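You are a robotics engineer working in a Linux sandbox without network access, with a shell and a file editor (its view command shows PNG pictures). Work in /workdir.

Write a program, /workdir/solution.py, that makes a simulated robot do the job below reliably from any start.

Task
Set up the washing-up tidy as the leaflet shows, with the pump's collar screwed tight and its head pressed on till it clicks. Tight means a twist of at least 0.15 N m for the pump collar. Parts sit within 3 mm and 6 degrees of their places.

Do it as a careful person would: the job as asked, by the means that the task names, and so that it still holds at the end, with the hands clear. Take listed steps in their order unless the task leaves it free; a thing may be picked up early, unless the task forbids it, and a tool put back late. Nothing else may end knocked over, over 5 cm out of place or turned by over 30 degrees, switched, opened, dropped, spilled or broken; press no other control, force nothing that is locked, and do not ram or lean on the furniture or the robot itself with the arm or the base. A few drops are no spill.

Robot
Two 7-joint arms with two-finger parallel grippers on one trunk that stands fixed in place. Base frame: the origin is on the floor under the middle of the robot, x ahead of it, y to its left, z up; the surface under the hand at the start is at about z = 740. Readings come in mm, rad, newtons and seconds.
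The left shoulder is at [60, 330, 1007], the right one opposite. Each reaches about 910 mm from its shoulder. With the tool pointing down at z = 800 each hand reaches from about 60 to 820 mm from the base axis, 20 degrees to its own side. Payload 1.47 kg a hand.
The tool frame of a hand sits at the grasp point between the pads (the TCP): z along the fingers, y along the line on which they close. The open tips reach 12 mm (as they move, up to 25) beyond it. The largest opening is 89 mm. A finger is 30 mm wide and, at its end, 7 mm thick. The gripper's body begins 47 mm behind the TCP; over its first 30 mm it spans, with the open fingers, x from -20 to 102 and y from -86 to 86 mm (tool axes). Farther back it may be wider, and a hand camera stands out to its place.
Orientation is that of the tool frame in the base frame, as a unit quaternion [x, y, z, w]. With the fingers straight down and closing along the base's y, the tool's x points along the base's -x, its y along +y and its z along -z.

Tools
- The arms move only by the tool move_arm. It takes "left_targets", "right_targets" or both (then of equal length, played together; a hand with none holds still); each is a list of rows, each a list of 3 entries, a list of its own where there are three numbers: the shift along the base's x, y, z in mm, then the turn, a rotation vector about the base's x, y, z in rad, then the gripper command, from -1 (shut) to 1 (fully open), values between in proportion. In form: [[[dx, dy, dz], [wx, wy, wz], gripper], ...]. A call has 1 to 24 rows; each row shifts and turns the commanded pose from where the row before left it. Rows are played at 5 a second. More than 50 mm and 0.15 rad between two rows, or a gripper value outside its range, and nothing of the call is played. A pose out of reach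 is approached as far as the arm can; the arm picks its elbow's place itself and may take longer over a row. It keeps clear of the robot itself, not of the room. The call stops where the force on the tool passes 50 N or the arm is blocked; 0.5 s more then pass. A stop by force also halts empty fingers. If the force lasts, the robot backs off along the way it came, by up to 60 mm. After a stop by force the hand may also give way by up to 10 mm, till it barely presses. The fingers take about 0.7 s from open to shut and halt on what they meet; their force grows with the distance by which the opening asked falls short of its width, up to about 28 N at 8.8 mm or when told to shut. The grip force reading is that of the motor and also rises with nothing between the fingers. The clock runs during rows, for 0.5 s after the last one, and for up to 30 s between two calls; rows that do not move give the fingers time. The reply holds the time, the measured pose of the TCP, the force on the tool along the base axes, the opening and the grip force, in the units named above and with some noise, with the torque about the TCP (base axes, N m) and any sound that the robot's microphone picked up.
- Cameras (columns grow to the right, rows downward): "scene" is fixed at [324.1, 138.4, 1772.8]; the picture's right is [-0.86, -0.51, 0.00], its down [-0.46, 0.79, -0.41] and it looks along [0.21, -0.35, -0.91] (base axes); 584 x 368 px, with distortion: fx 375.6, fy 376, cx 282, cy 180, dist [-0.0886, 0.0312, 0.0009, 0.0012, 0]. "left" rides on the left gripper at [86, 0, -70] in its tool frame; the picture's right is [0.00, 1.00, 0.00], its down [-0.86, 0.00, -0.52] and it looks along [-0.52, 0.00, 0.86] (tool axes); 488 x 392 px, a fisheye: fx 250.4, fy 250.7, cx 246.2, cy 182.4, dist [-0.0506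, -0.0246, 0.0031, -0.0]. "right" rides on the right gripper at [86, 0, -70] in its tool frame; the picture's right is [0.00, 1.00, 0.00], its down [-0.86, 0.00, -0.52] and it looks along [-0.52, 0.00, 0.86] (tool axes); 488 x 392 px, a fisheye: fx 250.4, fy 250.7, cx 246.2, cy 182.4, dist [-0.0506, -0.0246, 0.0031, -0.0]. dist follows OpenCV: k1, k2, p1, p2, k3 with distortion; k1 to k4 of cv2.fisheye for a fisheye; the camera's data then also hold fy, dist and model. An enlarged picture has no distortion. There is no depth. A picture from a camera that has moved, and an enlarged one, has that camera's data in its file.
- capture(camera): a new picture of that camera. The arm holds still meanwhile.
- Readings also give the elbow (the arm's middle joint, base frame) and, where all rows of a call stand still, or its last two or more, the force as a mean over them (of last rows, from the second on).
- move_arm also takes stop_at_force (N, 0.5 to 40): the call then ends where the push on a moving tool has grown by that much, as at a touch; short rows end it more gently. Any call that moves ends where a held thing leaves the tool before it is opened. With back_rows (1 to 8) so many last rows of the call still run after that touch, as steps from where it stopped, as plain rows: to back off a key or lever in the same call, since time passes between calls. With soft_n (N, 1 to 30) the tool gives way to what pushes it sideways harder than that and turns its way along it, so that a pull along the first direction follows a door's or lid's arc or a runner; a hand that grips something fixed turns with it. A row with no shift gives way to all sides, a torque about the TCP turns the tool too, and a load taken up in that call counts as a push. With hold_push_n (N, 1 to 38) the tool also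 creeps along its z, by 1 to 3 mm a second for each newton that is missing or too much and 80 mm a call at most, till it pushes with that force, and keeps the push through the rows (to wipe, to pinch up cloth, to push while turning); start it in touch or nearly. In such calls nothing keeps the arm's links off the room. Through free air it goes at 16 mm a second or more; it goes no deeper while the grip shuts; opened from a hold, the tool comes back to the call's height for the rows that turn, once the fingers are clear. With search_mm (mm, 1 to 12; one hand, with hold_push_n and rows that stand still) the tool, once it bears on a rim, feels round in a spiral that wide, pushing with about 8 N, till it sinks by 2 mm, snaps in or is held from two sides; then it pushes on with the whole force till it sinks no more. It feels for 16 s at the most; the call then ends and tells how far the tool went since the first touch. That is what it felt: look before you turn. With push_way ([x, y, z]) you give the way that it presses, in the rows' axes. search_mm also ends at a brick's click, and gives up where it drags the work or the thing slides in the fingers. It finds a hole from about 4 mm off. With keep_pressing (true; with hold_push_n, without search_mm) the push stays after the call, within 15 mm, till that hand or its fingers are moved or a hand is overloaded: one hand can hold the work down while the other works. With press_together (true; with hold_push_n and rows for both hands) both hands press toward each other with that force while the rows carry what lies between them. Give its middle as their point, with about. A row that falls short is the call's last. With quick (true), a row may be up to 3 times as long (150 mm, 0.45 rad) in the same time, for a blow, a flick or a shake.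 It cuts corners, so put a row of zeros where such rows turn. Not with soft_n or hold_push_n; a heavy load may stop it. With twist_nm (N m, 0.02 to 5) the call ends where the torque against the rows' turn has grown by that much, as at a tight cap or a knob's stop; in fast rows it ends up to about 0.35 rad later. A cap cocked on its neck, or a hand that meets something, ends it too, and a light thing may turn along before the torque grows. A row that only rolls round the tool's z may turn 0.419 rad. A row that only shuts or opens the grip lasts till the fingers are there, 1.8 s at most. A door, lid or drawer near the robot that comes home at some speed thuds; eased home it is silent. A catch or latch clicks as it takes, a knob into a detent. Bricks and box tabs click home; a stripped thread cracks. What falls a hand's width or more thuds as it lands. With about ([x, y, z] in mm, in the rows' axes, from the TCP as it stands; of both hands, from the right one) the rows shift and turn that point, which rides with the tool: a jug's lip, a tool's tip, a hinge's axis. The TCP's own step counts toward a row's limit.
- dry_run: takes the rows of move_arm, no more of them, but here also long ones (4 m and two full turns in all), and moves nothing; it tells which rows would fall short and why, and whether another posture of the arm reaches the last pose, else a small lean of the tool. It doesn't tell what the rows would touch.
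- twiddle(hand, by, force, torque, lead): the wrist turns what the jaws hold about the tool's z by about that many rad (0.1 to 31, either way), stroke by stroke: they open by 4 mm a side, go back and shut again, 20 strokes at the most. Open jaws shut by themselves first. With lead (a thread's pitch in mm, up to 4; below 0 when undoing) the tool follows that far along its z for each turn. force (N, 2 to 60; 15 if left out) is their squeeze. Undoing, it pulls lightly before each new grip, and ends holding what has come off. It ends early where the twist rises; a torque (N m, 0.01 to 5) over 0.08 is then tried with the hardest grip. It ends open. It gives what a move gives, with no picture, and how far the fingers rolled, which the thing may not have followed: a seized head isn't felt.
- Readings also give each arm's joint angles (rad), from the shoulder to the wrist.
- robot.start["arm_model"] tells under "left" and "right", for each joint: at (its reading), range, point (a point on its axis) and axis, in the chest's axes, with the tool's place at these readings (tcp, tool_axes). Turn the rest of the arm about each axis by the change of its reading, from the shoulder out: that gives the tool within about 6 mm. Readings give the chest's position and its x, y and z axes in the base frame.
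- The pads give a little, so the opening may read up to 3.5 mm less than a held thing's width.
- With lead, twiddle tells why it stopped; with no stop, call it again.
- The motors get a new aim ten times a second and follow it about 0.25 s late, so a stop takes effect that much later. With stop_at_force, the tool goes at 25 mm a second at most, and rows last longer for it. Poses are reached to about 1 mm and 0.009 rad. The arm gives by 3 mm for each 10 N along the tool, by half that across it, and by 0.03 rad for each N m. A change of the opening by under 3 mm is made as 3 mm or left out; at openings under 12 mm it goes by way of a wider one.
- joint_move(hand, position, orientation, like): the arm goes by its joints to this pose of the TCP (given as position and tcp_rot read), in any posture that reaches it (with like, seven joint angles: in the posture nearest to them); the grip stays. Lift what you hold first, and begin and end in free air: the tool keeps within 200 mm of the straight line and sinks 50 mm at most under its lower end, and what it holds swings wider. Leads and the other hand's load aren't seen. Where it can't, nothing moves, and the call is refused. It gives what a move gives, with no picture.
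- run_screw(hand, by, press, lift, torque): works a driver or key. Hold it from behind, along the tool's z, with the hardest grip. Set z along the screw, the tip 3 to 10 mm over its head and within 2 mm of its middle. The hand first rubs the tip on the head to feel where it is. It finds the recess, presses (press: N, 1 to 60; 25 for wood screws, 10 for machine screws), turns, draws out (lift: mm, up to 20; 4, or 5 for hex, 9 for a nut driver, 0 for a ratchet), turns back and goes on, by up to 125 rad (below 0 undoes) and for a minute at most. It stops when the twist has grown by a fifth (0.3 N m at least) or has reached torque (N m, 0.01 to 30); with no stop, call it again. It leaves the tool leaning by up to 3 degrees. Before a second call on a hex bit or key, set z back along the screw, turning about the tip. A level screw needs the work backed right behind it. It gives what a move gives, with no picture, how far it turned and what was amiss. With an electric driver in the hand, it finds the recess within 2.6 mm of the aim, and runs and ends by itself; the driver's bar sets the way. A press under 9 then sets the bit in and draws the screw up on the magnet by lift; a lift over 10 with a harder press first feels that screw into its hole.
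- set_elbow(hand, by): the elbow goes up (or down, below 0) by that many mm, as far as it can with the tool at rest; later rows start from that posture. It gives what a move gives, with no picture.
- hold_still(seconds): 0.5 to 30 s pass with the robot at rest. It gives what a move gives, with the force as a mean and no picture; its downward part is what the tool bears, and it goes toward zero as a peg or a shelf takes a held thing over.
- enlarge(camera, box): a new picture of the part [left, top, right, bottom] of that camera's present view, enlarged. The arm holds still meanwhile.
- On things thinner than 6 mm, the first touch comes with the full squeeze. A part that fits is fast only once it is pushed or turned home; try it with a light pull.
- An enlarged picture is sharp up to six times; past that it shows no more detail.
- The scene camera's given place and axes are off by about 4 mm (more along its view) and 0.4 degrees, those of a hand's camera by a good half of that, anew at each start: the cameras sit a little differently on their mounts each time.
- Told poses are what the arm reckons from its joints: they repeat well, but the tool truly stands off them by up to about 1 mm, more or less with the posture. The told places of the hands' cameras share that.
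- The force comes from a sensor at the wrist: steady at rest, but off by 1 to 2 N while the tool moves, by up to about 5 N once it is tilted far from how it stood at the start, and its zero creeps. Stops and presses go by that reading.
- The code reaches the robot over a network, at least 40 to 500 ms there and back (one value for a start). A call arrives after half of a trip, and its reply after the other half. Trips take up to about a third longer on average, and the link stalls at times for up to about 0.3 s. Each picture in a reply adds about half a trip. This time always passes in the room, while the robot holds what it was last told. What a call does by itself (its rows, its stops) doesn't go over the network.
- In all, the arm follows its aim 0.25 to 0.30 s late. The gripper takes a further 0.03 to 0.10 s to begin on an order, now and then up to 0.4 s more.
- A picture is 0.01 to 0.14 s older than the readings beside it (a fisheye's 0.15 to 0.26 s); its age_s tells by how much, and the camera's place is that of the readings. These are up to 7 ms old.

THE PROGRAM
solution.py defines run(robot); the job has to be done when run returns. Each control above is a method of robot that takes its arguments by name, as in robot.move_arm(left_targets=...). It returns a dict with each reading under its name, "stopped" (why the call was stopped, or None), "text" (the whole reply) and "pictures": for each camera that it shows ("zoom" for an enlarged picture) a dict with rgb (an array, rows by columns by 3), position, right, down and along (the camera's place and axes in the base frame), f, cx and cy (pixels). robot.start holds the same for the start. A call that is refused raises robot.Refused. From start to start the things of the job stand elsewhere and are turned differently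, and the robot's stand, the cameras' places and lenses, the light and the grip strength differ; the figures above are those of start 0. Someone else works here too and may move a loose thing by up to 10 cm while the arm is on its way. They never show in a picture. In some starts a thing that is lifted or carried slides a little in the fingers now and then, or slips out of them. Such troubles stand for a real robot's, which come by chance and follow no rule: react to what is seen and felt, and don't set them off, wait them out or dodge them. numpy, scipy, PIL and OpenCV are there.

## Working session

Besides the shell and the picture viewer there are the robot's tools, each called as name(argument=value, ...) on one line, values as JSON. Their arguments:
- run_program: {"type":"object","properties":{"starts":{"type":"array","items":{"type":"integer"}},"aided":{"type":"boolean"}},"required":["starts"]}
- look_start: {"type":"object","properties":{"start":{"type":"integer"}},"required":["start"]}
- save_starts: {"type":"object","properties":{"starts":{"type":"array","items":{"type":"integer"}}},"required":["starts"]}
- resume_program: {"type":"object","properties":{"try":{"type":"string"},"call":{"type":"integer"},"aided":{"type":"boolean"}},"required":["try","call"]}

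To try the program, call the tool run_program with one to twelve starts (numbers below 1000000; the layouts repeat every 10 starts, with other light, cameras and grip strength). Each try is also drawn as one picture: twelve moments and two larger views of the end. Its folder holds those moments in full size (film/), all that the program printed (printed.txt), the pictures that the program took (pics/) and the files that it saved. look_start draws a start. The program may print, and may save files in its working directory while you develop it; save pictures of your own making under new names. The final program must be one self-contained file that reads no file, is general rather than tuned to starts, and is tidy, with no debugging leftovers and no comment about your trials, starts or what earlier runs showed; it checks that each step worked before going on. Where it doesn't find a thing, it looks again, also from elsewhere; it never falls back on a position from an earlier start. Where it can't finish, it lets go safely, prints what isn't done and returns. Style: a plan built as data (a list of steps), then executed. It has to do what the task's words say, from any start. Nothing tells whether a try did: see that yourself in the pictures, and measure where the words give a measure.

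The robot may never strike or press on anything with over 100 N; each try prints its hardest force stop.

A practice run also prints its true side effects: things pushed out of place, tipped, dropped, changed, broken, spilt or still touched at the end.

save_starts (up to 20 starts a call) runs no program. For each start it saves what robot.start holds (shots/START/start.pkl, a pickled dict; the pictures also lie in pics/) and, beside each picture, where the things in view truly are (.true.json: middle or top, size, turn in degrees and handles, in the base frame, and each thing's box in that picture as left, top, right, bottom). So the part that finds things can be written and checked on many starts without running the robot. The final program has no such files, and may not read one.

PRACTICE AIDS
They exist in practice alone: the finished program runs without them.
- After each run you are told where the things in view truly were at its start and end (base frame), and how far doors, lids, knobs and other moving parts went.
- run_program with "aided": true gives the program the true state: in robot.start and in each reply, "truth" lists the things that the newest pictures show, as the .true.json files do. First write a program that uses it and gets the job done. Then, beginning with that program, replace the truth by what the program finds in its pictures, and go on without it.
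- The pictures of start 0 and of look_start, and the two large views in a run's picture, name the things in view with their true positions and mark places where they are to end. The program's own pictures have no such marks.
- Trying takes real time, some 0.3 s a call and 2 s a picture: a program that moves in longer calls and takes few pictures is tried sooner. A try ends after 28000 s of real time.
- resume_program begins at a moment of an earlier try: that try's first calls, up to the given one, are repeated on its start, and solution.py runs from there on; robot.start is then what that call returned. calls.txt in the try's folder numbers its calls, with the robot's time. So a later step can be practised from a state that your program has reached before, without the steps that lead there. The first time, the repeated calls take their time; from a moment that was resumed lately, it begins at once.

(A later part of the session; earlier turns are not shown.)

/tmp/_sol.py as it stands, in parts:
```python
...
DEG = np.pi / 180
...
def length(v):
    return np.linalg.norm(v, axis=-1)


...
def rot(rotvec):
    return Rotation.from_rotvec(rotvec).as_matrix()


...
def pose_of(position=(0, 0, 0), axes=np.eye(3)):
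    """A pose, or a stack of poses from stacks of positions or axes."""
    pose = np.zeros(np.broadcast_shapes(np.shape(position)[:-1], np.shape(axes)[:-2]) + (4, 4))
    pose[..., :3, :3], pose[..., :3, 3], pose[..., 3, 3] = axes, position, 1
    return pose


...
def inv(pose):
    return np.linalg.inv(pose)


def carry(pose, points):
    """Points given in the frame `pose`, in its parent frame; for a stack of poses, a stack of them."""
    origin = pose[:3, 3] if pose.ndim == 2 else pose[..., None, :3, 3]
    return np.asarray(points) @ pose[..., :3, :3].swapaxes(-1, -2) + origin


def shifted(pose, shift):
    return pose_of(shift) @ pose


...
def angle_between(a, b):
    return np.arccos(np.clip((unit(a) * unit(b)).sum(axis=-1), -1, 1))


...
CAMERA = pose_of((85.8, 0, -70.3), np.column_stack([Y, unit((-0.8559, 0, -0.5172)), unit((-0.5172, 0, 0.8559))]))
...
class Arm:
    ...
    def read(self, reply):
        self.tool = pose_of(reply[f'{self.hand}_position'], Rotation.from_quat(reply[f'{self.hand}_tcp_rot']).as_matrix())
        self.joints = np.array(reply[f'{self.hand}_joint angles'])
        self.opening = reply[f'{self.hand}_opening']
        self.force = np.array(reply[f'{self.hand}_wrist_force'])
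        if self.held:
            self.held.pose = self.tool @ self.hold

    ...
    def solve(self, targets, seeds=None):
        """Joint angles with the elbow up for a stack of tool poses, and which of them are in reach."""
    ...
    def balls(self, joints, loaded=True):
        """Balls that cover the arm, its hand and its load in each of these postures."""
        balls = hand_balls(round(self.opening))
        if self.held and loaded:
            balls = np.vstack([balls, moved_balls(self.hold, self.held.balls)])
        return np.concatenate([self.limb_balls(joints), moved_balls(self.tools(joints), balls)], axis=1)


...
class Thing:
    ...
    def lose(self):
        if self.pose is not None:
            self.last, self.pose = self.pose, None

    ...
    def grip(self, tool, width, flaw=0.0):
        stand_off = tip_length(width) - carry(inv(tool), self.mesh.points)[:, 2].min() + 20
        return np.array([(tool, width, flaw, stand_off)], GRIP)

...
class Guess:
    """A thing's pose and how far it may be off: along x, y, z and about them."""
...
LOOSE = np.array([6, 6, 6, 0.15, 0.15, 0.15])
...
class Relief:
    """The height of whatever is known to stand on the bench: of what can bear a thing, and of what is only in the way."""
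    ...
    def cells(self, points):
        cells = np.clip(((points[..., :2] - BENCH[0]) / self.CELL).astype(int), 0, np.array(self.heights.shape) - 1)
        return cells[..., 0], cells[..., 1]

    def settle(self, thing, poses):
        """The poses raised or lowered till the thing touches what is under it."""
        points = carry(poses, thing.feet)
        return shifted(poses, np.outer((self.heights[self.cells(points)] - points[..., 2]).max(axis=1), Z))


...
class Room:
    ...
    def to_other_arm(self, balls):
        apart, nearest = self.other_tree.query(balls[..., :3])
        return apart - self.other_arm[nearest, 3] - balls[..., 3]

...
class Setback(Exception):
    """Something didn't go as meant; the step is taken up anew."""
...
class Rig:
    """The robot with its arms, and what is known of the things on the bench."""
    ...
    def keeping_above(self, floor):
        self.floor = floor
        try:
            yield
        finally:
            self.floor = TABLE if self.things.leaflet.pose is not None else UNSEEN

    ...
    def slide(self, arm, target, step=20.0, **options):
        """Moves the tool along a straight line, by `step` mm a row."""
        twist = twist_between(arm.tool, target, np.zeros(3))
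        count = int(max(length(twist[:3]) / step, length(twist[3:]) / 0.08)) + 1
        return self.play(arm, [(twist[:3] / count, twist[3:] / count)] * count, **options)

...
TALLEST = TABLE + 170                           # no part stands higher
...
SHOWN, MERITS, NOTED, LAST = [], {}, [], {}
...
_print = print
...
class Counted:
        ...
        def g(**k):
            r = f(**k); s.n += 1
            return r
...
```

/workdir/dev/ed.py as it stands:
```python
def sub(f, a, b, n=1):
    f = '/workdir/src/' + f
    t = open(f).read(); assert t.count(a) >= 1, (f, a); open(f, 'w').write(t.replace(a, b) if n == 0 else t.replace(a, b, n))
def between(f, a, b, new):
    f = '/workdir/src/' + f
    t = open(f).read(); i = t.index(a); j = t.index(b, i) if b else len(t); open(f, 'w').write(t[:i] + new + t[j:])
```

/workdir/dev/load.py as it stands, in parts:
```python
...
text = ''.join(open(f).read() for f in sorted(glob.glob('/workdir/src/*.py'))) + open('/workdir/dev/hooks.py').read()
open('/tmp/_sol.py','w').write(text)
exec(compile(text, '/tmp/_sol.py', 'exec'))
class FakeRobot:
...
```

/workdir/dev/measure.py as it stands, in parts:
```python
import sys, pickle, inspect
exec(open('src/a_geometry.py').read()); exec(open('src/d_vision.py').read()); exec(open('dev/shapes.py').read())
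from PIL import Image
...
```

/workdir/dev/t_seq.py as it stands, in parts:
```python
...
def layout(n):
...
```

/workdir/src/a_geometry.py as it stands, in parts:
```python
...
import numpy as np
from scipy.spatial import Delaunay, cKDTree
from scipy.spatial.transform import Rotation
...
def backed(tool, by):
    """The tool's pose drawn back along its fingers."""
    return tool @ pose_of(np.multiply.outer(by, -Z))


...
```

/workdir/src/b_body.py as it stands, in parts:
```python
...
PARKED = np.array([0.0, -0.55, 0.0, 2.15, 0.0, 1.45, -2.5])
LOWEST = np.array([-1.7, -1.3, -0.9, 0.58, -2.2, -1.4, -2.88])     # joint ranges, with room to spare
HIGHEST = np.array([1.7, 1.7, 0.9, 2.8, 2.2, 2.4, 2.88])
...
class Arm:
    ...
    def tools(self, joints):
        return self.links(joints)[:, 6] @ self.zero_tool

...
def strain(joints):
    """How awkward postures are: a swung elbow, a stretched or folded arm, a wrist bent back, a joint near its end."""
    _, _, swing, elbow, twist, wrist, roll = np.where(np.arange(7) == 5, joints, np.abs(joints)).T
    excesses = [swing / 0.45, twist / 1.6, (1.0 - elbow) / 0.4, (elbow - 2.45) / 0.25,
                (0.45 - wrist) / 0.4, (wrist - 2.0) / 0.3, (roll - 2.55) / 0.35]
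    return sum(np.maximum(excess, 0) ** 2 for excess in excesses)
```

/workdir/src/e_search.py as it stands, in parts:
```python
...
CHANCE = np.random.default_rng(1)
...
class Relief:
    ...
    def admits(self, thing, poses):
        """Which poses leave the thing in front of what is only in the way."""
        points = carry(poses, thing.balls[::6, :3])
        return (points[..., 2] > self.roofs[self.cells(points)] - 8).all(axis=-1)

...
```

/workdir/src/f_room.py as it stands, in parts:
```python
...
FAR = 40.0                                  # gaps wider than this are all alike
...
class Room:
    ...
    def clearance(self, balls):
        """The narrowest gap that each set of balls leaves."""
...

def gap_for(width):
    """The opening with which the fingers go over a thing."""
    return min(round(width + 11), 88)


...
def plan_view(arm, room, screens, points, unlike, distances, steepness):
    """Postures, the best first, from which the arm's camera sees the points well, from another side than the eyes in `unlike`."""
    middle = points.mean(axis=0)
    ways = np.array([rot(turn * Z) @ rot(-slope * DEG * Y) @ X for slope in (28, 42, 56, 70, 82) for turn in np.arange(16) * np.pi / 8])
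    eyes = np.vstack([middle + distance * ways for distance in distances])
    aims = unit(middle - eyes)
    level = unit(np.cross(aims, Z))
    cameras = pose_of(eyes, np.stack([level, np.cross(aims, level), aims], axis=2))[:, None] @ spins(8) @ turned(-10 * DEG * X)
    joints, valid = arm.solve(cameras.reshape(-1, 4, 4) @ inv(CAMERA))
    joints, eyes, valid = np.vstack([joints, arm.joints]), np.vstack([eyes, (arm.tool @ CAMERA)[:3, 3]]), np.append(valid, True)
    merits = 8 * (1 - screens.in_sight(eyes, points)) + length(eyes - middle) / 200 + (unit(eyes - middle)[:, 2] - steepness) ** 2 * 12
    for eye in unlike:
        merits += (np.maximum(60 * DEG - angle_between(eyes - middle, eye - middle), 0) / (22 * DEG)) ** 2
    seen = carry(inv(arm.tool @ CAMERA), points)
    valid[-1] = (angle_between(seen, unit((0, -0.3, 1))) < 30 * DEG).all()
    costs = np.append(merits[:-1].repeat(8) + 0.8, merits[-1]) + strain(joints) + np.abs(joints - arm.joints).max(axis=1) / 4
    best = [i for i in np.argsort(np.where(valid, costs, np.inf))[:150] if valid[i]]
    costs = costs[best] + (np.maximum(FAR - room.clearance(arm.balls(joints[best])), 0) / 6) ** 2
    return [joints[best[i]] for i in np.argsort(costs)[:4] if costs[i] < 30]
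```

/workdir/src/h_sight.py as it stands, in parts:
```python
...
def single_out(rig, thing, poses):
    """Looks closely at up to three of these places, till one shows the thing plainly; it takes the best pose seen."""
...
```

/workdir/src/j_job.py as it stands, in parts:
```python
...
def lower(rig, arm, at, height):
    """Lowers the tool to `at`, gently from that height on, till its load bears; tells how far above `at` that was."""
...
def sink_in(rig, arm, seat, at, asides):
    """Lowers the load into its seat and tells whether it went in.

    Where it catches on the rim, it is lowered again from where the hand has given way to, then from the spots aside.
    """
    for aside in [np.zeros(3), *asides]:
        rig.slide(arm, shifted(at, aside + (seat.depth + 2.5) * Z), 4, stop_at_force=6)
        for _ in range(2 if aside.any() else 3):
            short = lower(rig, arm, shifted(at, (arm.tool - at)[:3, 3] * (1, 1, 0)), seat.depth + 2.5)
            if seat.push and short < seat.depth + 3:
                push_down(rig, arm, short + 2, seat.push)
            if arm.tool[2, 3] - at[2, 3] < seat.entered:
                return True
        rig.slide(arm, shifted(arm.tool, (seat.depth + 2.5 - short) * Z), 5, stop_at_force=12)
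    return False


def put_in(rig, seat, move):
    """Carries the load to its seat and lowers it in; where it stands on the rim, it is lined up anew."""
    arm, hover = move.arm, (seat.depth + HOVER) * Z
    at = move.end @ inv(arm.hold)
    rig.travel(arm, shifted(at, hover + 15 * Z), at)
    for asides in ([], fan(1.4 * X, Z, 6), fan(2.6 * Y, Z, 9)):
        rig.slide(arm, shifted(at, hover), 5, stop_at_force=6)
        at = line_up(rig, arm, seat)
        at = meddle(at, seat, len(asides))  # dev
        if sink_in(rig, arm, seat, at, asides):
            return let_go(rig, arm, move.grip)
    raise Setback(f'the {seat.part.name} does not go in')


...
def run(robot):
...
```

```bash
cd /workdir && python3 - <<'EOF'
exec(open('/workdir/dev/ed.py').read())
between('j_job.py', "    for aside in [np.zeros(3), *asides]:", "def put_in(", '''    for aside in [np.zeros(3), *asides]:
        for _ in range(3):
            short = lower(rig, arm, shifted(at, aside), seat.depth + 2.5)
            if seat.push and short < seat.depth + 3:
                push_down(rig, arm, short + 2, seat.push)
            if arm.tool[2, 3] - at[2, 3] < seat.entered:
                return True
            aside = (arm.tool - at)[:3, 3] * (1, 1, 0)
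        rig.slide(arm, shifted(at, aside + (seat.depth + 5) * Z), 5, stop_at_force=12)
    return False


''')
EOF
cat > dev/sim.py <<'EOF'
"""Kinematic stand-in for the robot, with perfect sight, to fuzz the planning."""
exec(open('/workdir/dev/t_seq.py').read())
import io, contextlib
TRUTH, STATS, OUT = {}, {}, []
def log(*a): OUT.append(' '.join(map(str, a)))
def print(*a, **k): OUT.append('>>> ' + ' '.join(map(str, a))); STATS.setdefault('say', []).append(' '.join(map(str, a)))
def show(*a): pass
def note(*a): pass
def verdict(rig): pass
def skip_step(rig, k, step): log('STEP', k, step.title); return k == 0
def count(k): STATS[k] = STATS.get(k, 0) + 1
def true_hit(rig, arm, joints):
    room = rig.room(arm); g = room.to_other_arm(arm.balls(joints)).min()
    if g < 0: log('   ARMS TOUCH %.0f' % g); count('arms touch')
def fake_call(rig, control, **a):
    count('calls'); stopped = None
    if control == 'joint_move':
        arm = next(x for x in rig.arms if x.hand == a['hand']); true_hit(rig, arm, np.linspace(arm.joints, a['like'], 20))
        arm.joints = np.array(a['like']); arm.tool = pose_of(a['position'], Rotation.from_quat(a['orientation']).as_matrix()); count('joint moves')
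        if arm.held and DROPS.get(arm.held.name) and RNG.random() < 0.7 and STATS.get('lifted') is arm.held and arm.joints is not None:
            DROPS[arm.held.name] -= 1; t = arm.held; TRUTH[t.name] = drop_pose(rig, t, t.middle); arm.held = None; arm.opening = 0; t.lose()
            log('   DROP', t.name, np.round(carry(TRUTH[t.name], t.mesh.middle)), np.round(TRUTH[t.name][2, :3], 2)); raise Setback('slipped (put in by the test)')
    elif control == 'move_arm':
        arm = next(x for x in rig.arms if x.hand + '_targets' in a); rows = a[arm.hand + '_targets']; tool = arm.tool
        for shift, turn, order in rows: tool = pose_of(tool[:3, 3] + shift, rot(turn) @ tool[:3, :3])
        if a.get('stop_at_force') == 4: tool = shifted(tool, 8 * Z); stopped = 'force'
        if not np.allclose(tool, arm.tool):
            (j,), (ok,) = arm.solve(tool[None], arm.joints)
            if not ok: (j,), (ok,) = arm.solve(tool[None], j)
            if not ok: log('   UNREACHED', np.round(j, 2)); count('unreached')
            true_hit(rig, arm, j[None])
            if PRESSED.get('thing'): TRUTH[PRESSED['thing'].name] = shifted(TRUTH[PRESSED['thing'].name], (tool - arm.tool)[:3, 3] * (1, 1, 0))
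            arm.joints, arm.tool = j, tool
        arm.opening = (order + 1) * 44 if order > -1 else GRIPW.get(arm.hand, 0)
        if order > -1: GRIPW.pop(arm.hand, None)
    elif control == 'twiddle': stopped = 'torque'
    for arm in rig.arms:
        if arm.held: TRUTH[arm.held.name] = arm.held.pose = arm.tool @ arm.hold; STATS['lifted'] = arm.held
    return stopped
GRIPW, DROPS, PRESSED = {}, {}, {}
Rig.call = fake_call
_close = close_on
def close_on(rig, arm, thing, at, grip):
    GRIPW[arm.hand] = 0; o = rig.open_to
    def open_to(arm_, opening):
        if opening == 0: GRIPW[arm.hand] = grip['width'] - 1
        o(arm_, opening)
    rig.open_to = open_to
    try: _close(rig, arm, thing, at, grip)
    finally: del rig.open_to
def push_down(rig, arm, depth, most): rig.clicks += 1
def snap(rig, arm, points):
    local = carry(inv(arm.tool @ CAMERA), points.mean(axis=0)[None])[0]
    if angle_between(local, Z) > 50 * DEG: count('no picture'); log('   NO PICTURE', arm.hand); return None
    return SimpleNamespace(eye=(arm.tool @ CAMERA)[:3, 3], arm=arm)
Rig.snap = snap
_watch = Rig.watch
def watch(rig, arm, *a, **k):
    ok = _watch(rig, arm, *a, **k)
    if not ok: count('no view'); log('   NO VIEW', arm.hand)
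    return ok
Rig.watch = watch
def good(g): g.pose = TRUTH[g.thing.name]; g.scores, g.shares, g.spans = np.ones(2), np.ones(2), np.ones(2); return g
def fit(guesses, *a, **k): return [good(g) for g in guesses]
def refit(g, *a): return good(g)
class Search:
    def __init__(s, thing, views, others): s.thing = thing
    def candidates(s, *a, **k): p = TRUTH[s.thing.name]; MERITS[id(p)] = 1; return [p]
    def best(s, poses):
        return good(Guess(s.thing, None, LOOSE)) if length(carry(poses[0] - TRUTH[s.thing.name], s.thing.mesh.middle)) < 45 else None
def drop_pose(rig, t, near, spread=45):
    """A random resting pose near a point that penetrates nothing."""
    others = [SimpleNamespace(pose=TRUTH[o.name], skin=o.skin, bears=o.bears) for o in vars(rig.things).values() if o is not t and o.name in TRUTH]
    relief = Relief(others); tree = cKDTree(np.vstack([carry(o.pose, o.skin) for o in others]))
    while True:
        rest = t.rests[RNG.integers(len(t.rests))] if spread or RNG.random() < 0.25 else t.rests[0]
        xy = near[:2] + RNG.normal(size=2) * spread if spread else near[:2] + RNG.uniform((-140, -290), (230, 370))
        p = relief.settle(t, (pose_of((*xy, 0), rot(RNG.uniform(0, 6.3) * Z)) @ rest)[None])[0]
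        pts = carry(p, t.skin[::3]); gap = pts[:, 2] - relief.heights[relief.cells(pts)]; low = pts[:, 2].min()
        floor = relief.heights[relief.cells(pts)]
        if low < 751 and gap.min() > -1 and np.median(floor) > low - 2 and relief.admits(t, p) and tree.query(pts[pts[:, 2] > low + 4])[0].min() > 1.5: return p
def simulate(seed, drops=0, fresh=False):
    global RNG
    RNG = np.random.default_rng(seed); rig = layout(seed % 10); TRUTH.clear(); STATS.clear(); OUT.clear(); GRIPW.clear(); DROPS.clear()
    rig.robot = Counted(rig.robot); parts = [getattr(rig.things, k) for k in ('cradle', 'dish', 'brush', 'flask', 'collar', 'head')]
    for t in vars(rig.things).values():
        if not (fresh and t in parts): TRUTH[t.name] = t.pose
    for t in parts if fresh else ():
        TRUTH[t.name] = t.pose = drop_pose(rig, t, rig.things.tray.middle, 0)
    names = [t.name for t in vars(rig.things).values() if t.pinches]
    for _ in range(drops): k = names[RNG.integers(8)]; DROPS[k] = DROPS.get(k, 0) + 1
    with rig.keeping_above(TALLEST): single_out(rig, rig.things.collar, [rig.things.collar.pose])
    globals()['maybe_resumed'] = lambda r: rig
    t0 = time.process_time(); run(FakeRobot(0)); STATS.pop('lifted', 0); said = [s for s in STATS.pop('say') if 'by the test' not in s]
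    os.makedirs('/tmp/sim', exist_ok=True); open(f'/tmp/sim/{seed}.txt', 'w').write('\n'.join(OUT))
    _print(seed, 'OK  ' if 'set up' in said[-1] else 'FAIL', '%.0fs' % (time.process_time() - t0), STATS, list(dict.fromkeys(s[:110] for s in said[:-1])), flush=True)
    return rig
if 'sim.py' in sys.argv[0]:
    drops, fresh = int(sys.argv[1]), int(sys.argv[2])
    for seed in range(int(sys.argv[3]), int(sys.argv[4])): simulate(seed, drops, fresh)
EOF
sed -i "s#/tmp/_sol.py#/tmp/_sol%d.py' % os.getpid() + '#g" dev/load.py; cat dev/load.py; export OMP_NUM_THREADS=1 OPENBLAS_NUM_THREADS=1; (python3 dev/sim.py 0 0 0 5 > /tmp/a.txt 2>&1 &  python3 dev/sim.py 0 0 5 10 > /tmp/b.txt 2>&1; wait); cat /tmp/a.txt /tmp/b.txt
```

```text
import sys, glob, os
text = ''.join(open(f).read() for f in sorted(glob.glob('/workdir/src/*.py'))) + open('/workdir/dev/hooks.py').read()
open('/tmp/_sol%d.py' % os.getpid() + '','w').write(text)
exec(compile(text, '/tmp/_sol%d.py' % os.getpid() + '', 'exec'))
class FakeRobot:
    Refused = RuntimeError
    def __init__(s, n): s.start = pickle.load(open(f'/workdir/shots/{n}/start.pkl', 'rb'))
0 OK   34s {'calls': 183, 'joint moves': 79} []
1 OK   43s {'calls': 209, 'joint moves': 93} ['screw the collar on tight: the right arm has no free way back']
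2 FAIL 36s {'calls': 135, 'joint moves': 49} ['press the pump head on till it clicks: the left arm has no free way there']
3 OK   43s {'calls': 197, 'joint moves': 81, 'no view': 2, 'no picture': 1} ['hang the pump barrel in the flask: the right arm has no free way back', 'screw the collar on tight: the right arm has no free way back']
4 OK   45s {'calls': 206, 'joint moves': 92} []
5 FAIL 41s {'calls': 144, 'joint moves': 57} ['press the pump head on till it clicks: the left arm has no free way there']
6 FAIL 34s {'calls': 141, 'joint moves': 54} ['press the pump head on till it clicks: the left arm has no free way there']
7 FAIL 27s {'calls': 104, 'joint moves': 37} ['screw the collar on tight: the left arm has no free way there']
8 FAIL 54s {'calls': 230, 'joint moves': 106} ['hang the pump barrel in the flask: the right arm has no free way back']
9 OK   35s {'calls': 176, 'joint moves': 72} []
```

```bash
cd /workdir && export OMP_NUM_THREADS=1 OPENBLAS_NUM_THREADS=1; cat > dev/t_route.py <<'EOF'
exec(open('/workdir/dev/sim.py').read())
_fr=find_route; CASES=[]
def find_route(arm, room, goal):
    r=_fr(arm,room,goal)
    if r is None and len(CASES)<int(os.environ.get('N',3)):
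        CASES.append(1)
        ends=arm.balls(np.array([arm.joints,goal])); 
        _print(' fail',arm.hand,'held',arm.held and arm.held.name,'from',np.round(arm.joints,2),'to',np.round(goal,2),'floor',room.floor)
        _print('    gaps',room.clearance(ends),'other arm',room.to_other_arm(ends).min(axis=1)-15,'tools',np.round(arm.tools(np.array([arm.joints,goal]))[:,:3,3]).tolist())
        line=arm.balls(np.linspace(arm.joints,goal,25)); _print('    line',np.round(room.clearance(line)).astype(int)); _print('    oth ',np.round(room.to_other_arm(line).min(axis=1)-15).astype(int))
        _print('    ',[l for l in OUT if 'move' in l][-1:])
    return r
for s in sys.argv[1:]: CASES.clear(); simulate(int(s))
EOF
(python3 dev/t_route.py 1 2 3 > /tmp/a.txt 2>&1 &  python3 dev/t_route.py 5 7 8 > /tmp/b.txt 2>&1; wait); cat /tmp/a.txt /tmp/b.txt | cut -c1-220
```

```text
 fail right held None from [ 0.49  0.36 -0.    1.83 -0.    0.95 -0.3 ] to [ 1.16  0.47 -0.04  1.76 -1.2   0.79  0.64] floor 740.0
    gaps [40. 40.] other arm [102.7   40.57] tools [[548.0, -72.0, 879.0], [444.0, 207.0, 920.0]]
    line [ 40  40  40  40  40  40  30  17   5  -5 -13 -15 -13  -6  -5  -8  -3   6  15  26  35  33  36  40  40]
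    oth  [103  91  79  67  55  42  30  17   5  -5 -13 -15 -13  -6  -5  -8  -3   6  15  26  35  33  36  42  41]
     ['  move flask left cost 0.0 w 52 flaw 0.0 final True | tilt 0 az 0 cam -5 -> tilt 0 az 0 cam 90 at [561.  92. 759.] up [0. 0. 1.]']
 fail right held None from [ 0.   -0.55  0.    2.15  0.    1.45  0.35] to [ 1.27  0.35 -0.02  2.08 -1.41  1.09  1.71] floor 740.0
    gaps [40. 40.] other arm [303.65  40.76] tools [[395.0, -330.0, 1113.0], [402.0, 114.0, 902.0]]
    line [ 40  40  40  40  40  40  40  40  40  40  40  40  40  40  40  33  25  22  13  -6 -11   2  28  40  40]
    oth  [304 294 283 273 272 253 235 215 190 162 136 110  85  64  47  33  25  22  13  -6 -11   2  28  41  41]
     ['  move flask left cost 0.0 w 52 flaw 0.0 final True | tilt 0 az 0 cam -5 -> tilt 0 az 0 cam -0 at [561.  92. 759.] up [0. 0. 1.]']
 fail right held None from [ 1.21  0.06 -0.    2.17 -1.4   1.01  0.71] to [ 0.   -0.55  0.    2.15  0.    1.45  0.71] floor 740.0
    gaps [40. 40.] other arm [ 50.96 319.78] tools [[401.0, 103.0, 1007.0], [395.0, -330.0, 1113.0]]
    line [40 40 34 27  3 -7  1 23 40 40 40 40 40 40 40 40 40 40 40 40 40 40 40 40 40]
    oth  [ 51  36  25  27   3  -7   1  23  56  69  82  97 113 131 151 172 194 217 238 254 269 284 297 309 320]
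     ['  move pump collar left cost 0.4 w 36 flaw 0.0 final True | tilt 0 az 0 cam -5 -> tilt 0 az 0 cam -45 at [561.  92. 867.] up [0. 0. 1.]']
1 OK   43s {'calls': 209, 'joint moves': 93} ['screw the collar on tight: the right arm has no free way back']
 fail left held None from [ 0.53 -0.63 -0.02  2.36  0.24  0.84 -2.46] to [0.49 0.76 0.03 1.5  0.33 0.57 2.35] floor 740.0
    gaps [40.    7.96] other arm [302.67 290.37] tools [[409.0, 97.0, 1138.0], [662.0, -38.0, 819.0]]
    line [40 40 40 40 40 40 40 40 40 40 40 40 40 40 40 40 40 40 40 28 12  5  6 13  8]
    oth  [303 302 280 260 244 235 233 238 249 258 258 255 257 263 267 275 277 274 272 271 272 274 278 283 290]
     ['  move pump head left cost 6.1 w 24 flaw 0.7 final True | tilt 23 az -60 cam 120 -> tilt 23 az -60 cam 120 at [561.  -8. 903.] up [0. 0. 1.]']
 fail left held None from [ 0.53 -0.63 -0.02  2.36  0.24  0.84 -2.46] to [0.49 0.76 0.03 1.5  0.33 0.57 2.35] floor 740.0
    gaps [40.    7.96] other arm [302.67 290.37] tools [[409.0, 97.0, 1138.0], [662.0, -38.0, 819.0]]
    line [40 40 40 40 40 40 40 40 40 40 40 40 40 40 40 40 40 40 40 28 12  5  6 13  8]
    oth  [303 302 280 260 244 235 233 238 249 258 258 255 257 263 267 275 277 274 272 271 272 274 278 283 290]
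     ['  move pump head left cost 6.1 w 24 flaw 0.7 final True | tilt 23 az -60 cam 120 -> tilt 23 az -60 cam 120 at [561.  -8. 903.] up [0. 0. 1.]']
 fail left held None from [ 0.   -0.55  0.    2.15  0.    1.45 -2.46] to [0.49 0.76 0.03 1.5  0.33 0.57 2.35] floor 740.0
    gaps [40.    7.96] other arm [375.   290.37] tools [[394.0, 330.0, 1113.0], [662.0, -38.0, 819.0]]
    line [40 40 40 40 40 40 40 40 40 40 40 40 40 40 40 40 40 40 40 40 40 28 10 10  8]
    oth  [375 375 375 375 375 375 376 376 376 376 376 377 377 377 378 368 356 345 335 325 315 307 300 295 290]
     ['  move pump head left cost 6.1 w 24 flaw 0.7 final True | tilt 23 az -60 cam 120 -> tilt 23 az -60 cam 120 at [561.  -8. 903.] up [0. 0. 1.]']
2 FAIL 35s {'calls': 135, 'joint moves': 49} ['press the pump head on till it clicks: the left arm has no free way there']
 fail right held None from [ 1.08 -0.2   0.02  2.39 -1.26  0.5   0.39] to [0.17 0.59 0.03 1.45 0.7  1.35 1.12] floor 740.0
    gaps [40. 40.] other arm [84.41 38.09] tools [[336.0, 108.0, 1012.0], [609.0, -77.0, 930.0]]
    line [ 40  40  40  32  23   6  -4  -3 -27 -60 -64 -46 -45 -39 -37 -44 -42 -35 -21  -6   1  12  27  40  40]
    oth  [ 84  61  43  32  19   2  -7  -6 -27 -60 -64 -46 -45 -39 -37 -44 -42 -35 -21  -6   1  12  27  41  38]
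     ['  move flask left cost 0.0 w 52 flaw 0.0 final True | tilt 0 az 0 cam 6 -> tilt 0 az 0 cam 0 at [561.  42. 759.] up [0. 0. 1.]']
 fail right held None from [ 1.08 -0.2   0.02  2.39 -1.26  0.5   0.39] to [0.18 0.52 0.02 1.23 0.45 1.5  1.32] floor 740.0
    gaps [40. 40.] other arm [84.41 60.3 ] tools [[336.0, 108.0, 1012.0], [624.0, -114.0, 1024.0]]
    line [ 40  40  33  15   6  -6 -33 -48 -49 -73 -55 -51 -49 -51 -46 -35 -17   1  17  28  38  40  40  40  40]
    oth  [ 84  57  33  15   6 -12 -33 -48 -49 -73 -55 -51 -49 -51 -46 -35 -17   1  16  25  34  43  52  55  60]
     ['  move flask left cost 0.0 w 52 flaw 0.0 final True | tilt 0 az 0 cam 6 -> tilt 0 az 0 cam 0 at [561.  42. 759.] up [0. 0. 1.]']
 fail right held None from [ 1.08 -0.2   0.02  2.39 -1.26  0.5   0.39] to [-0.01  0.54  0.03  1.83  1.18  1.3  -1.71] floor 740.0
    gaps [40. 40.] other arm [84.41 69.16] tools [[336.0, 108.0, 1012.0], [583.0, -117.0, 888.0]]
    line [ 40  40  40  40  32  16   8  10   7  -4  -6   2  10  10   3   0 -11 -10  -6   2   0  -1   3  40  40]
    oth  [ 84  65  64  45  32  16   8  10   7  -4  -6   2  10  10   3   0 -11 -10  -6   2  11  25  45  63  69]
     ['  move flask left cost 0.0 w 52 flaw 0.0 final True | tilt 0 az 0 cam 6 -> tilt 0 az 0 cam 0 at [561.  42. 759.] up [0. 0. 1.]']
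3 OK   43s {'calls': 197, 'joint moves': 81, 'no view': 2, 'no picture': 1} ['hang the pump barrel in the flask: the right arm has no free way back', 'screw the collar on tight: the right arm has no free way back']
 fail left held None from [0.55 0.66 0.   1.22 0.   1.26 1.34] to [ 0.36  1.18  0.09  1.01  0.56  0.22 -0.79] floor 740.0
    gaps [40.    8.03] other arm [222.55 372.28] tools [[611.0, -8.0, 929.0], [827.0, 4.0, 796.0]]
    line [ 40   1  -6  -2   3  13  20  27  32  28  26  27   8  -1  -6  -3   1  -4  -9 -14 -12 -12 -13  -4   8]
    oth  [223 225 227 231 234 238 243 248 253 258 264 271 277 284 291 299 307 314 323 331 339 348 357 366 372]
     ['  move pump head left cost 12.8 w 24 flaw 0.7 final True | tilt 45 az -37 cam -37 -> tilt 45 az -120 cam -120 at [611.  -8. 903.] up [0. 0. 1.]']
 fail left held None from [0.55 0.66 0.   1.22 0.   1.26 1.34] to [ 0.36  1.18  0.09  1.01  0.56  0.22 -0.79] floor 740.0
    gaps [40.    8.03] other arm [222.55 372.28] tools [[611.0, -8.0, 929.0], [827.0, 4.0, 796.0]]
    line [ 40   1  -6  -2   3  13  20  27  32  28  26  27   8  -1  -6  -3   1  -4  -9 -14 -12 -12 -13  -4   8]
    oth  [223 225 227 231 234 238 243 248 253 258 264 271 277 284 291 299 307 314 323 331 339 348 357 366 372]
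     ['  move pump head left cost 12.8 w 24 flaw 0.7 final True | tilt 45 az -37 cam -37 -> tilt 45 az -120 cam -120 at [611.  -8. 903.] up [0. 0. 1.]']
 fail left held None from [ 0.   -0.55  0.    2.15  0.    1.45  1.34] to [ 0.36  1.18  0.09  1.01  0.56  0.22 -0.79] floor 740.0
    gaps [40.    8.03] other arm [375.   372.28] tools [[395.0, 330.0, 1113.0], [827.0, 4.0, 796.0]]
    line [40 40 40 40 40 40 40 40 40 40 40 40 40 40 40 40 40 40 40 40 40 37 20 12  8]
    oth  [375 375 375 375 375 375 375 375 375 376 376 376 376 376 376 377 376 369 364 361 360 361 363 368 372]
     ['  move pump head left cost 12.8 w 24 flaw 0.7 final True | tilt 45 az -37 cam -37 -> tilt 45 az -120 cam -120 at [611.  -8. 903.] up [0. 0. 1.]']
5 FAIL 41s {'calls': 144, 'joint moves': 57} ['press the pump head on till it clicks: the left arm has no free way there']
 fail left held None from [ 0.52  0.37  0.    1.58  0.    1.19 -2.1 ] to [ 0.35  1.12  0.02  0.9   0.22  0.78 -0.59] floor 740.0
    gaps [40.    7.21] other arm [272.55 373.37] tools [[561.0, 42.0, 958.0], [784.0, 26.0, 806.0]]
    line [ 40  40  40   7  11  39  37  38  38  38   5  -4  -2   7  25  10   1  -5 -11 -14 -14 -12  -8   0   7]
    oth  [273 274 276 276 275 277 279 283 289 296 304 310 315 321 325 331 336 342 348 354 361 374 374 373 373]
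     ['  move pump collar left cost 3.0 w 36 flaw 0.7 final True | tilt 23 az -47 cam -47 -> tilt 22 az -30 cam -30 at [561.  42. 867.] up [0. 0. 1.]']
 fail left held None from [ 0.52  0.37  0.    1.58  0.    1.19 -2.1 ] to [ 0.35  1.12  0.02  0.9   0.22  0.78 -0.59] floor 740.0
    gaps [40.    7.21] other arm [272.55 373.37] tools [[561.0, 42.0, 958.0], [784.0, 26.0, 806.0]]
    line [ 40  40  40   7  11  39  37  38  38  38   5  -4  -2   7  25  10   1  -5 -11 -14 -14 -12  -8   0   7]
    oth  [273 274 276 276 275 277 279 283 289 296 304 310 315 321 325 331 336 342 348 354 361 374 374 373 373]
     ['  move pump collar left cost 3.0 w 36 flaw 0.7 final True | tilt 23 az -47 cam -47 -> tilt 22 az -30 cam -30 at [561.  42. 867.] up [0. 0. 1.]']
 fail left held None from [ 0.   -0.55  0.    2.15  0.    1.45 -2.1 ] to [ 0.35  1.12  0.02  0.9   0.22  0.78 -0.59] floor 740.0
    gaps [40.    7.21] other arm [375.   373.37] tools [[394.0, 330.0, 1113.0], [784.0, 26.0, 806.0]]
    line [40 40 40 40 40 40 40 40 40 40 40 40 40 40 40 40 40 40 40 40 40 36 12  1  7]
    oth  [375 375 375 375 375 375 375 375 375 376 376 376 376 376 376 377 377 377 377 378 378 377 376 375 373]
     ['  move pump collar left cost 3.0 w 36 flaw 0.7 final True | tilt 23 az -47 cam -47 -> tilt 22 az -30 cam -30 at [561.  42. 867.] up [0. 0. 1.]']
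7 FAIL 25s {'calls': 104, 'joint moves': 37} ['screw the collar on tight: the left arm has no free way there']
 fail right held None from [ 0.81  0.03 -0.    2.13 -1.23  0.58  0.41] to [ 0.   -0.55  0.    2.15  0.    1.45  0.41] floor 740.0
    gaps [39.84 40.  ] other arm [ 37.91 284.88] tools [[509.0, 44.0, 1010.0], [394.0, -330.0, 1113.0]]
    line [40 34 35 12 -3 -5  7 26 40 40 40 40 40 40 40 40 40 40 40 40 40 40 40 40 40]
    oth  [ 38  26  30  12  -3  -5   7  26  50  75 100 125 145 161 177 193 209 224 238 252 256 264 272 279 285]
     ['  move pump barrel left cost 0.3 w 15 flaw 0.0 final True | tilt 0 az 0 cam -60 -> tilt 0 az 0 cam 30 at [561. -58. 774.] up [0. 0. 1.]']
 fail right held None from [ 0.81  0.03 -0.    2.13 -1.23  0.58  0.41] to [ 0.   -0.55  0.    2.15  0.    1.45  0.41] floor 740.0
    gaps [39.84 40.  ] other arm [ 37.91 284.88] tools [[509.0, 44.0, 1010.0], [394.0, -330.0, 1113.0]]
    line [40 34 35 12 -3 -5  7 26 40 40 40 40 40 40 40 40 40 40 40 40 40 40 40 40 40]
    oth  [ 38  26  30  12  -3  -5   7  26  50  75 100 125 145 161 177 193 209 224 238 252 256 264 272 279 285]
     ['  move pump barrel left cost 0.3 w 15 flaw 0.0 final True | tilt 0 az 0 cam -60 -> tilt 0 az 0 cam 30 at [561. -58. 774.] up [0. 0. 1.]']
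 fail right held None from [ 0.81  0.03 -0.    2.13 -1.23  0.58  0.41] to [ 0.   -0.55  0.    2.15  0.    1.45  0.41] floor 740.0
    gaps [39.84 40.  ] other arm [ 37.91 284.88] tools [[509.0, 44.0, 1010.0], [394.0, -330.0, 1113.0]]
    line [40 34 35 12 -3 -5  7 26 40 40 40 40 40 40 40 40 40 40 40 40 40 40 40 40 40]
    oth  [ 38  26  30  12  -3  -5   7  26  50  75 100 125 145 161 177 193 209 224 238 252 256 264 272 279 285]
     ['  move pump barrel left cost 0.3 w 15 flaw 0.0 final True | tilt 0 az 0 cam -60 -> tilt 0 az 0 cam 30 at [561. -58. 774.] up [0. 0. 1.]']
8 FAIL 54s {'calls': 230, 'joint moves': 106} ['hang the pump barrel in the flask: the right arm has no free way back']
```

```bash
cd /workdir && export OMP_NUM_THREADS=1 OPENBLAS_NUM_THREADS=1; python3 - <<'EOF'
exec(open('/workdir/dev/ed.py').read())
between('f_room.py', "def find_route(", "def gap_for(", '''def strides(a, b):
    """How far apart postures are, in steps of about 2 cm of the arm's sweep."""
    return np.abs(a - b) @ [36, 36, 24, 24, 14, 14, 7]


def waypoints(arm, ends, count):
    """Postures through which a route may lead: drawn back from its ends, or strewn between them and the parked one."""
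    seeds = ends.repeat(count, axis=0)
    tools = backed(arm.tools(seeds), CHANCE.uniform(-10, 80, len(seeds)))
    drawn, valid = arm.solve(shifted(tools, CHANCE.normal(60 * Z, (25, 25, 40), (len(seeds), 3))), seeds)
    strewn = CHANCE.dirichlet((0.6, 0.6, 0.6), 4 * count) @ [*ends, np.append(PARKED[:6], ends[:, 6].mean())]
    strewn = np.clip(strewn + CHANCE.normal(0, (0.2, 0.25, 0, 0.2, 0.3, 0.25, 0.3), strewn.shape), LOWEST, HIGHEST)
    return np.vstack([drawn[valid], strewn[strain(strewn) < 4]])


def find_route(arm, room, goal, count=14):
    """Postures that lead the arm to `goal` through free air, or None; more waypoints are drawn where a few don't do."""
    ends = np.array([arm.joints, goal])
    end_gaps = room.clearance(arm.balls(ends))

    def crowding(postures):
        """For each posture, the cost of passing there; near the ends it need not be much freer than they are."""
        gaps, far = room.clearance(arm.balls(postures)), strides(postures[:, None], ends)
        wanted, least = (np.minimum((end_gaps + gain * far).min(axis=1), most) for gain, most in ((3, 30), (0.8, 14)))
        return np.where(gaps < np.maximum(least - 3, min(1, end_gaps[0] - 1)), np.inf, np.maximum(wanted - gaps, 0) ** 2 / 300)

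    if crowding(np.linspace(*ends, int(strides(*ends)) + 3)).sum() < 1:
        return [goal]
    stops = waypoints(arm, ends, count)
    stops = np.vstack([ends, stops[crowding(stops) < 0.3]])
    lengths, tight = strides(stops[:, None], stops), np.maximum(30 - room.clearance(arm.balls(stops)), 0)
    costs, walked, route = 1 + lengths / 60 * (1 + (tight[:, None] + tight) / 4), set(), None
    for _ in range(5 * count):
        before, path = dijkstra(costs, indices=1, return_predecessors=True)[1], [0]
        while path[-1] != 1 and before[0] >= 0:
            path.append(before[path[-1]])
        legs = [leg for leg in itertools.pairwise(path) if leg not in walked]
        for a, b in legs:
            costs[a, b] = costs[b, a] = costs[a, b] + crowding(np.linspace(stops[a], stops[b], int(lengths[a, b]) + 3)).sum()
        walked.update(legs)
        total = sum(costs[leg] for leg in itertools.pairwise(path))
        if 0 < total < (route[0] if route else np.inf):
            route = total, list(stops[path[1:]])
        if not legs:
            break
    return route[1] if route else find_route(arm, room, goal, 3 * count) if count < 40 and end_gaps[1] > 1 else None


''')
sub('a_geometry.py', 'from scipy.spatial import Delaunay', 'from scipy.sparse.csgraph import dijkstra\nfrom scipy.spatial import Delaunay')
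sub('f_room.py', '''    costs = costs[best] + (np.maximum(FAR - room.clearance(arm.balls(joints[best])), 0) / 6) ** 2
''', '''    balls = arm.balls(joints[best])
    costs = (costs[best] + (np.maximum(FAR - room.clearance(balls), 0) / 6) ** 2
             + (np.maximum(120 - room.to_other_arm(balls).min(axis=1), 0) / 40) ** 2)
''')
EOF
(python3 dev/sim.py 0 0 0 5 > /tmp/a.txt 2>&1 &  python3 dev/sim.py 0 0 5 10 > /tmp/b.txt 2>&1; wait); cat /tmp/a.txt /tmp/b.txt
```

```text
0 OK   25s {'calls': 167, 'joint moves': 63} []
1 OK   30s {'calls': 186, 'joint moves': 72} []
2 OK   25s {'calls': 170, 'joint moves': 66} []
3 OK   25s {'calls': 172, 'joint moves': 68} []
4 OK   32s {'calls': 190, 'joint moves': 76} []
5 OK   26s {'calls': 170, 'joint moves': 66} []
6 OK   27s {'calls': 174, 'joint moves': 70} []
7 OK   25s {'calls': 165, 'joint moves': 61} []
8 OK   37s {'calls': 200, 'joint moves': 76} []
9 OK   28s {'calls': 175, 'joint moves': 71} []
```

```bash
cd /workdir && export OMP_NUM_THREADS=1 OPENBLAS_NUM_THREADS=1; (timeout 570 python3 dev/sim.py 3 0 10 22 > /tmp/a.txt 2>&1 &  timeout 570 python3 dev/sim.py 0 1 30 46 > /tmp/b.txt 2>&1; wait); cat /tmp/a.txt /tmp/b.txt
```

```text
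10 FAIL 31s {'calls': 194, 'joint moves': 85} ['stand the cloth rail in its holes: there is no way to move the cloth rail']
11 FAIL 166s {'calls': 522, 'joint moves': 159} ['press the pump head on till it clicks: the pump head does not get to its place']
12 FAIL 30s {'calls': 201, 'joint moves': 92} ['stand the cloth rail in its holes: there is no way to move the cloth rail']
13 FAIL 21s {'calls': 145, 'joint moves': 59} ['press the pump head on till it clicks: there is no way to move the pump head']
14 FAIL 111s {'calls': 519, 'joint moves': 156, 'no view': 2, 'no picture': 1, 'unreached': 1} ['press the pump head on till it clicks: the pump head does not get to its place']
15 FAIL 40s {'calls': 228, 'joint moves': 99, 'no view': 1, 'no picture': 1} ['stand the cloth rail in its holes: there is no way to move the cloth rail']
16 FAIL 15s {'calls': 93, 'joint moves': 40} ['hang the pump barrel in the flask: there is no way to move the pump barrel']
17 FAIL 18s {'calls': 130, 'joint moves': 57} ['screw the collar on tight: there is no way to move the pump collar']
18 OK   47s {'calls': 293, 'joint moves': 131} []
19 OK   28s {'calls': 220, 'joint moves': 100} []
20 OK   31s {'calls': 228, 'joint moves': 97} []
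30 FAIL 157s {'calls': 561, 'joint moves': 159, 'no view': 1} ['press the pump head on till it clicks: the pump head does not get to its place']
31 FAIL 1s {'calls': 4, 'joint moves': 4} ['set the sponge cradle into the middle pocket: there is no way to move the sponge cradle']
32 OK   24s {'calls': 161, 'joint moves': 57} []
33 OK   31s {'calls': 185, 'joint moves': 71} []
34 FAIL 128s {'calls': 539, 'joint moves': 137} ['press the pump head on till it clicks: the pump head does not get to its place']
35 FAIL 131s {'calls': 515, 'joint moves': 129} ['press the pump head on till it clicks: the pump head does not get to its place']
```

```bash
cd /tmp/sim; for s in 10 12 15 13 16 17 31; do echo == $s; grep -E "DROP|move |>>>" $s.txt | grep -v "no way" | tail -3 | cut -c1-200; done; for s in 11 14 30 34 35; do echo == $s; sed -n '/STEP 7/,$p' $s.txt | grep -E "DROP|move " | head -8 | cut -c1-200; done
```

```text
== 10
   DROP cloth rail [ 689. -122.  753.] [0. 1. 0.]
>>> stand the cloth rail in its holes: slipped (put in by the test)
>>> Not done: stand the cloth rail in its holes; check that all still sits; draw the hands back
== 12
   DROP cloth rail [ 707. -120.  753.] [0. 1. 0.]
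>>> stand the cloth rail in its holes: slipped (put in by the test)
>>> Not done: stand the cloth rail in its holes; check that all still sits; draw the hands back
== 15
   DROP cloth rail [ 761. -132.  753.] [0. 1. 0.]
>>> stand the cloth rail in its holes: slipped (put in by the test)
>>> Not done: stand the cloth rail in its holes; check that all still sits; draw the hands back
== 13
   DROP pump head [837.  40. 751.] [ 0.  0. -1.]
>>> press the pump head on till it clicks: slipped (put in by the test)
>>> Not done: press the pump head on till it clicks; point the spout at the cradle; stand the cloth rail in its holes; check that all still sits; draw the hands back
== 16
   DROP pump barrel [619. 251. 760.] [-1.   0.   0.1]
>>> hang the pump barrel in the flask: slipped (put in by the test)
>>> Not done: hang the pump barrel in the flask; screw the collar on tight; press the pump head on till it clicks; point the spout at the cradle; stand the cloth rail in its holes; check that all stil
== 17
   DROP pump collar [750.  10. 758.] [-1.  0.  0.]
>>> screw the collar on tight: slipped (put in by the test)
>>> Not done: screw the collar on tight; press the pump head on till it clicks; point the spout at the cradle; stand the cloth rail in its holes; check that all still sits; draw the hands back
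== 31
>>> Not done: set the sponge cradle into the middle pocket; set the brush dish into the round pocket; stand the brush in its dish; stand the flask in the square pocket; hang the pump barrel in the fla
== 11
  move pump head left cost 18.3 w 7 flaw 6.0 final False | tilt 33 az 26 cam -84 -> tilt 33 az -152 cam 98 at [516. 257. 750.] up [0. 0. 1.]
  move pump head left cost 9.0 w 7 flaw 6.0 final False | tilt 33 az 26 cam -84 -> tilt 33 az -152 cam 98 at [516. 257. 750.] up [0. 0. 1.]
   DROP pump head [642. -57. 762.] [0. 1. 0.]
  move pump head left cost 50.8 w 22 flaw 2.0 final False | tilt 15 az 34 cam -146 -> tilt 15 az 135 cam -45 at [511. 260. 762.] up [-0.7 -0.7  0. ]
  move pump head left cost 47.2 w 22 flaw 2.0 final False | tilt 15 az 34 cam -146 -> tilt 15 az 135 cam -45 at [511. 260. 762.] up [-0.7 -0.7  0. ]
  move pump head left cost 48.2 w 22 flaw 2.0 final False | tilt 0 az 176 cam -45 -> tilt 0 az -90 cam 45 at [496. 235. 762.] up [ 0.7 -0.7  0. ]
  move pump head left cost 46.1 w 22 flaw 2.0 final False | tilt 0 az -179 cam -45 -> tilt 0 az -85 cam 45 at [496. 235. 762.] up [ 0.7 -0.7  0. ]
  move pump head left cost 48.2 w 22 flaw 2.0 final False | tilt 0 az 3 cam -135 -> tilt 0 az 0 cam -135 at [496. 235. 762.] up [ 0.7 -0.7  0. ]
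== 14
  move pump head left cost 1.0 w 24 flaw 0.7 final True | tilt 8 az -169 cam 11 -> tilt 8 az 105 cam -75 at [561.  92. 903.] up [0. 0. 1.]
  move pump head left cost 0.2 w 24 flaw 0.7 final True | tilt 8 az -169 cam 11 -> tilt 7 az 105 cam -75 at [561.  92. 903.] up [0. 0. 1.]
   DROP pump head [667.  93. 762.] [ 0. -1.  0.]
  move pump head right cost 54.1 w 22 flaw 2.0 final False | tilt 22 az -28 cam 152 -> tilt 22 az -90 cam 90 at [ 687. -217.  762.] up [-1.  0.  0.]
  move pump head right cost 48.8 w 22 flaw 2.0 final False | tilt 22 az -28 cam 152 -> tilt 22 az -90 cam 90 at [ 687. -217.  762.] up [-1.  0.  0.]
  move pump head right cost 48.2 w 22 flaw 2.0 final False | tilt 0 az 125 cam -90 -> tilt 0 az -90 cam 45 at [ 681. -180.  762.] up [ 0.7 -0.7  0. ]
  move pump head right cost 46.1 w 22 flaw 2.0 final False | tilt 0 az 130 cam -90 -> tilt 0 az -85 cam 45 at [ 681. -180.  762.] up [ 0.7 -0.7  0. ]
  move pump head right cost 48.2 w 22 flaw 2.0 final False | tilt 0 az -96 cam 45 -> tilt 0 az -90 cam 45 at [ 681. -180.  762.] up [ 0.7 -0.7  0. ]
== 30
  move pump head right cost 61.7 w 24 flaw 0.0 final False | tilt 0 az 144 cam -49 -> tilt 0 az -93 cam 75 at [496. 123. 772.] up [ 0. -0. -1.]
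  move pump head right cost 58.8 w 24 flaw 0.0 final False | tilt 0 az 144 cam -49 -> tilt 0 az -93 cam 75 at [496. 123. 772.] up [ 0. -0. -1.]
  move pump head right cost 61.6 w 24 flaw 0.0 final False | tilt 0 az -93 cam 75 -> tilt 0 az -93 cam 75 at [496. 123. 772.] up [ 0. -0. -1.]
  move pump head right cost 58.8 w 24 flaw 0.0 final False | tilt 0 az -93 cam 75 -> tilt 0 az -93 cam 75 at [496. 123. 772.] up [ 0. -0. -1.]
  move pump head right cost 61.6 w 24 flaw 0.0 final False | tilt 0 az -93 cam 75 -> tilt 0 az -93 cam 75 at [496. 123. 772.] up [ 0. -0. -1.]
  move pump head right cost 58.8 w 24 flaw 0.0 final False | tilt 0 az -93 cam 75 -> tilt 0 az -93 cam 75 at [496. 123. 772.] up [ 0. -0. -1.]
  move pump head right cost 61.6 w 24 flaw 0.0 final False | tilt 0 az -93 cam 75 -> tilt 0 az -93 cam 75 at [496. 123. 772.] up [ 0. -0. -1.]
  move pump head right cost 58.8 w 24 flaw 0.0 final False | tilt 0 az -93 cam 75 -> tilt 0 az -93 cam 75 at [496. 123. 772.] up [ 0. -0. -1.]
== 34
  move pump head left cost 54.6 w 59 flaw 4.0 final False | tilt 15 az -38 cam -38 -> tilt 15 az 45 cam 45 at [496. 245. 762.] up [0.7 0.7 0. ]
  move pump head left cost 48.1 w 59 flaw 4.0 final False | tilt 15 az -38 cam -38 -> tilt 15 az 45 cam 45 at [496. 245. 762.] up [0.7 0.7 0. ]
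  move pump head left cost 48.2 w 22 flaw 2.0 final False | tilt 0 az -4 cam 135 -> tilt 0 az 90 cam -135 at [511. 220. 762.] up [-0.7  0.7  0. ]
  move pump head left cost 46.1 w 22 flaw 2.0 final False | tilt 0 az -5 cam 135 -> tilt 0 az 89 cam -135 at [511. 220. 762.] up [-0.7  0.7  0. ]
  move pump head left cost 48.2 w 22 flaw 2.0 final False | tilt 0 az 91 cam -135 -> tilt 0 az 90 cam -135 at [511. 220. 762.] up [-0.7  0.7  0. ]
  move pump head left cost 46.1 w 22 flaw 2.0 final False | tilt 0 az 90 cam -135 -> tilt 0 az 89 cam -135 at [511. 220. 762.] up [-0.7  0.7  0. ]
  move pump head left cost 48.2 w 22 flaw 2.0 final False | tilt 0 az 91 cam -135 -> tilt 0 az 90 cam -135 at [511. 220. 762.] up [-0.7  0.7  0. ]
  move pump head left cost 46.1 w 22 flaw 2.0 final False | tilt 0 az 90 cam -135 -> tilt 0 az 89 cam -135 at [511. 220. 762.] up [-0.7  0.7  0. ]
== 35
  move pump head left cost 48.2 w 22 flaw 2.0 final False | tilt 0 az -145 cam -10 -> tilt 0 az 90 cam -135 at [561. 120. 762.] up [-0.7  0.7  0. ]
  move pump head left cost 46.1 w 22 flaw 2.0 final False | tilt 0 az -145 cam -10 -> tilt 0 az 90 cam -135 at [561. 120. 762.] up [-0.7  0.7  0. ]
  move pump head left cost 48.2 w 22 flaw 2.0 final False | tilt 0 az 180 cam 45 -> tilt 0 az -180 cam 45 at [561. 120. 762.] up [-0.7  0.7  0. ]
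  move pump head left cost 46.1 w 22 flaw 2.0 final False | tilt 0 az -180 cam 45 -> tilt 0 az -180 cam 45 at [561. 120. 762.] up [-0.7  0.7  0. ]
  move pump head left cost 48.2 w 22 flaw 2.0 final False | tilt 0 az 180 cam 45 -> tilt 0 az -180 cam 45 at [561. 120. 762.] up [-0.7  0.7  0. ]
  move pump head left cost 46.1 w 22 flaw 2.0 final False | tilt 0 az -180 cam 45 -> tilt 0 az -180 cam 45 at [561. 120. 762.] up [-0.7  0.7  0. ]
  move pump head left cost 48.2 w 22 flaw 2.0 final False | tilt 0 az -180 cam 45 -> tilt 0 az -180 cam 45 at [561. 120. 762.] up [-0.7  0.7  0. ]
  move pump head left cost 46.1 w 22 flaw 2.0 final False | tilt 0 az -180 cam 45 -> tilt 0 az -180 cam 45 at [561. 120. 762.] up [-0.7  0.7  0. ]
```

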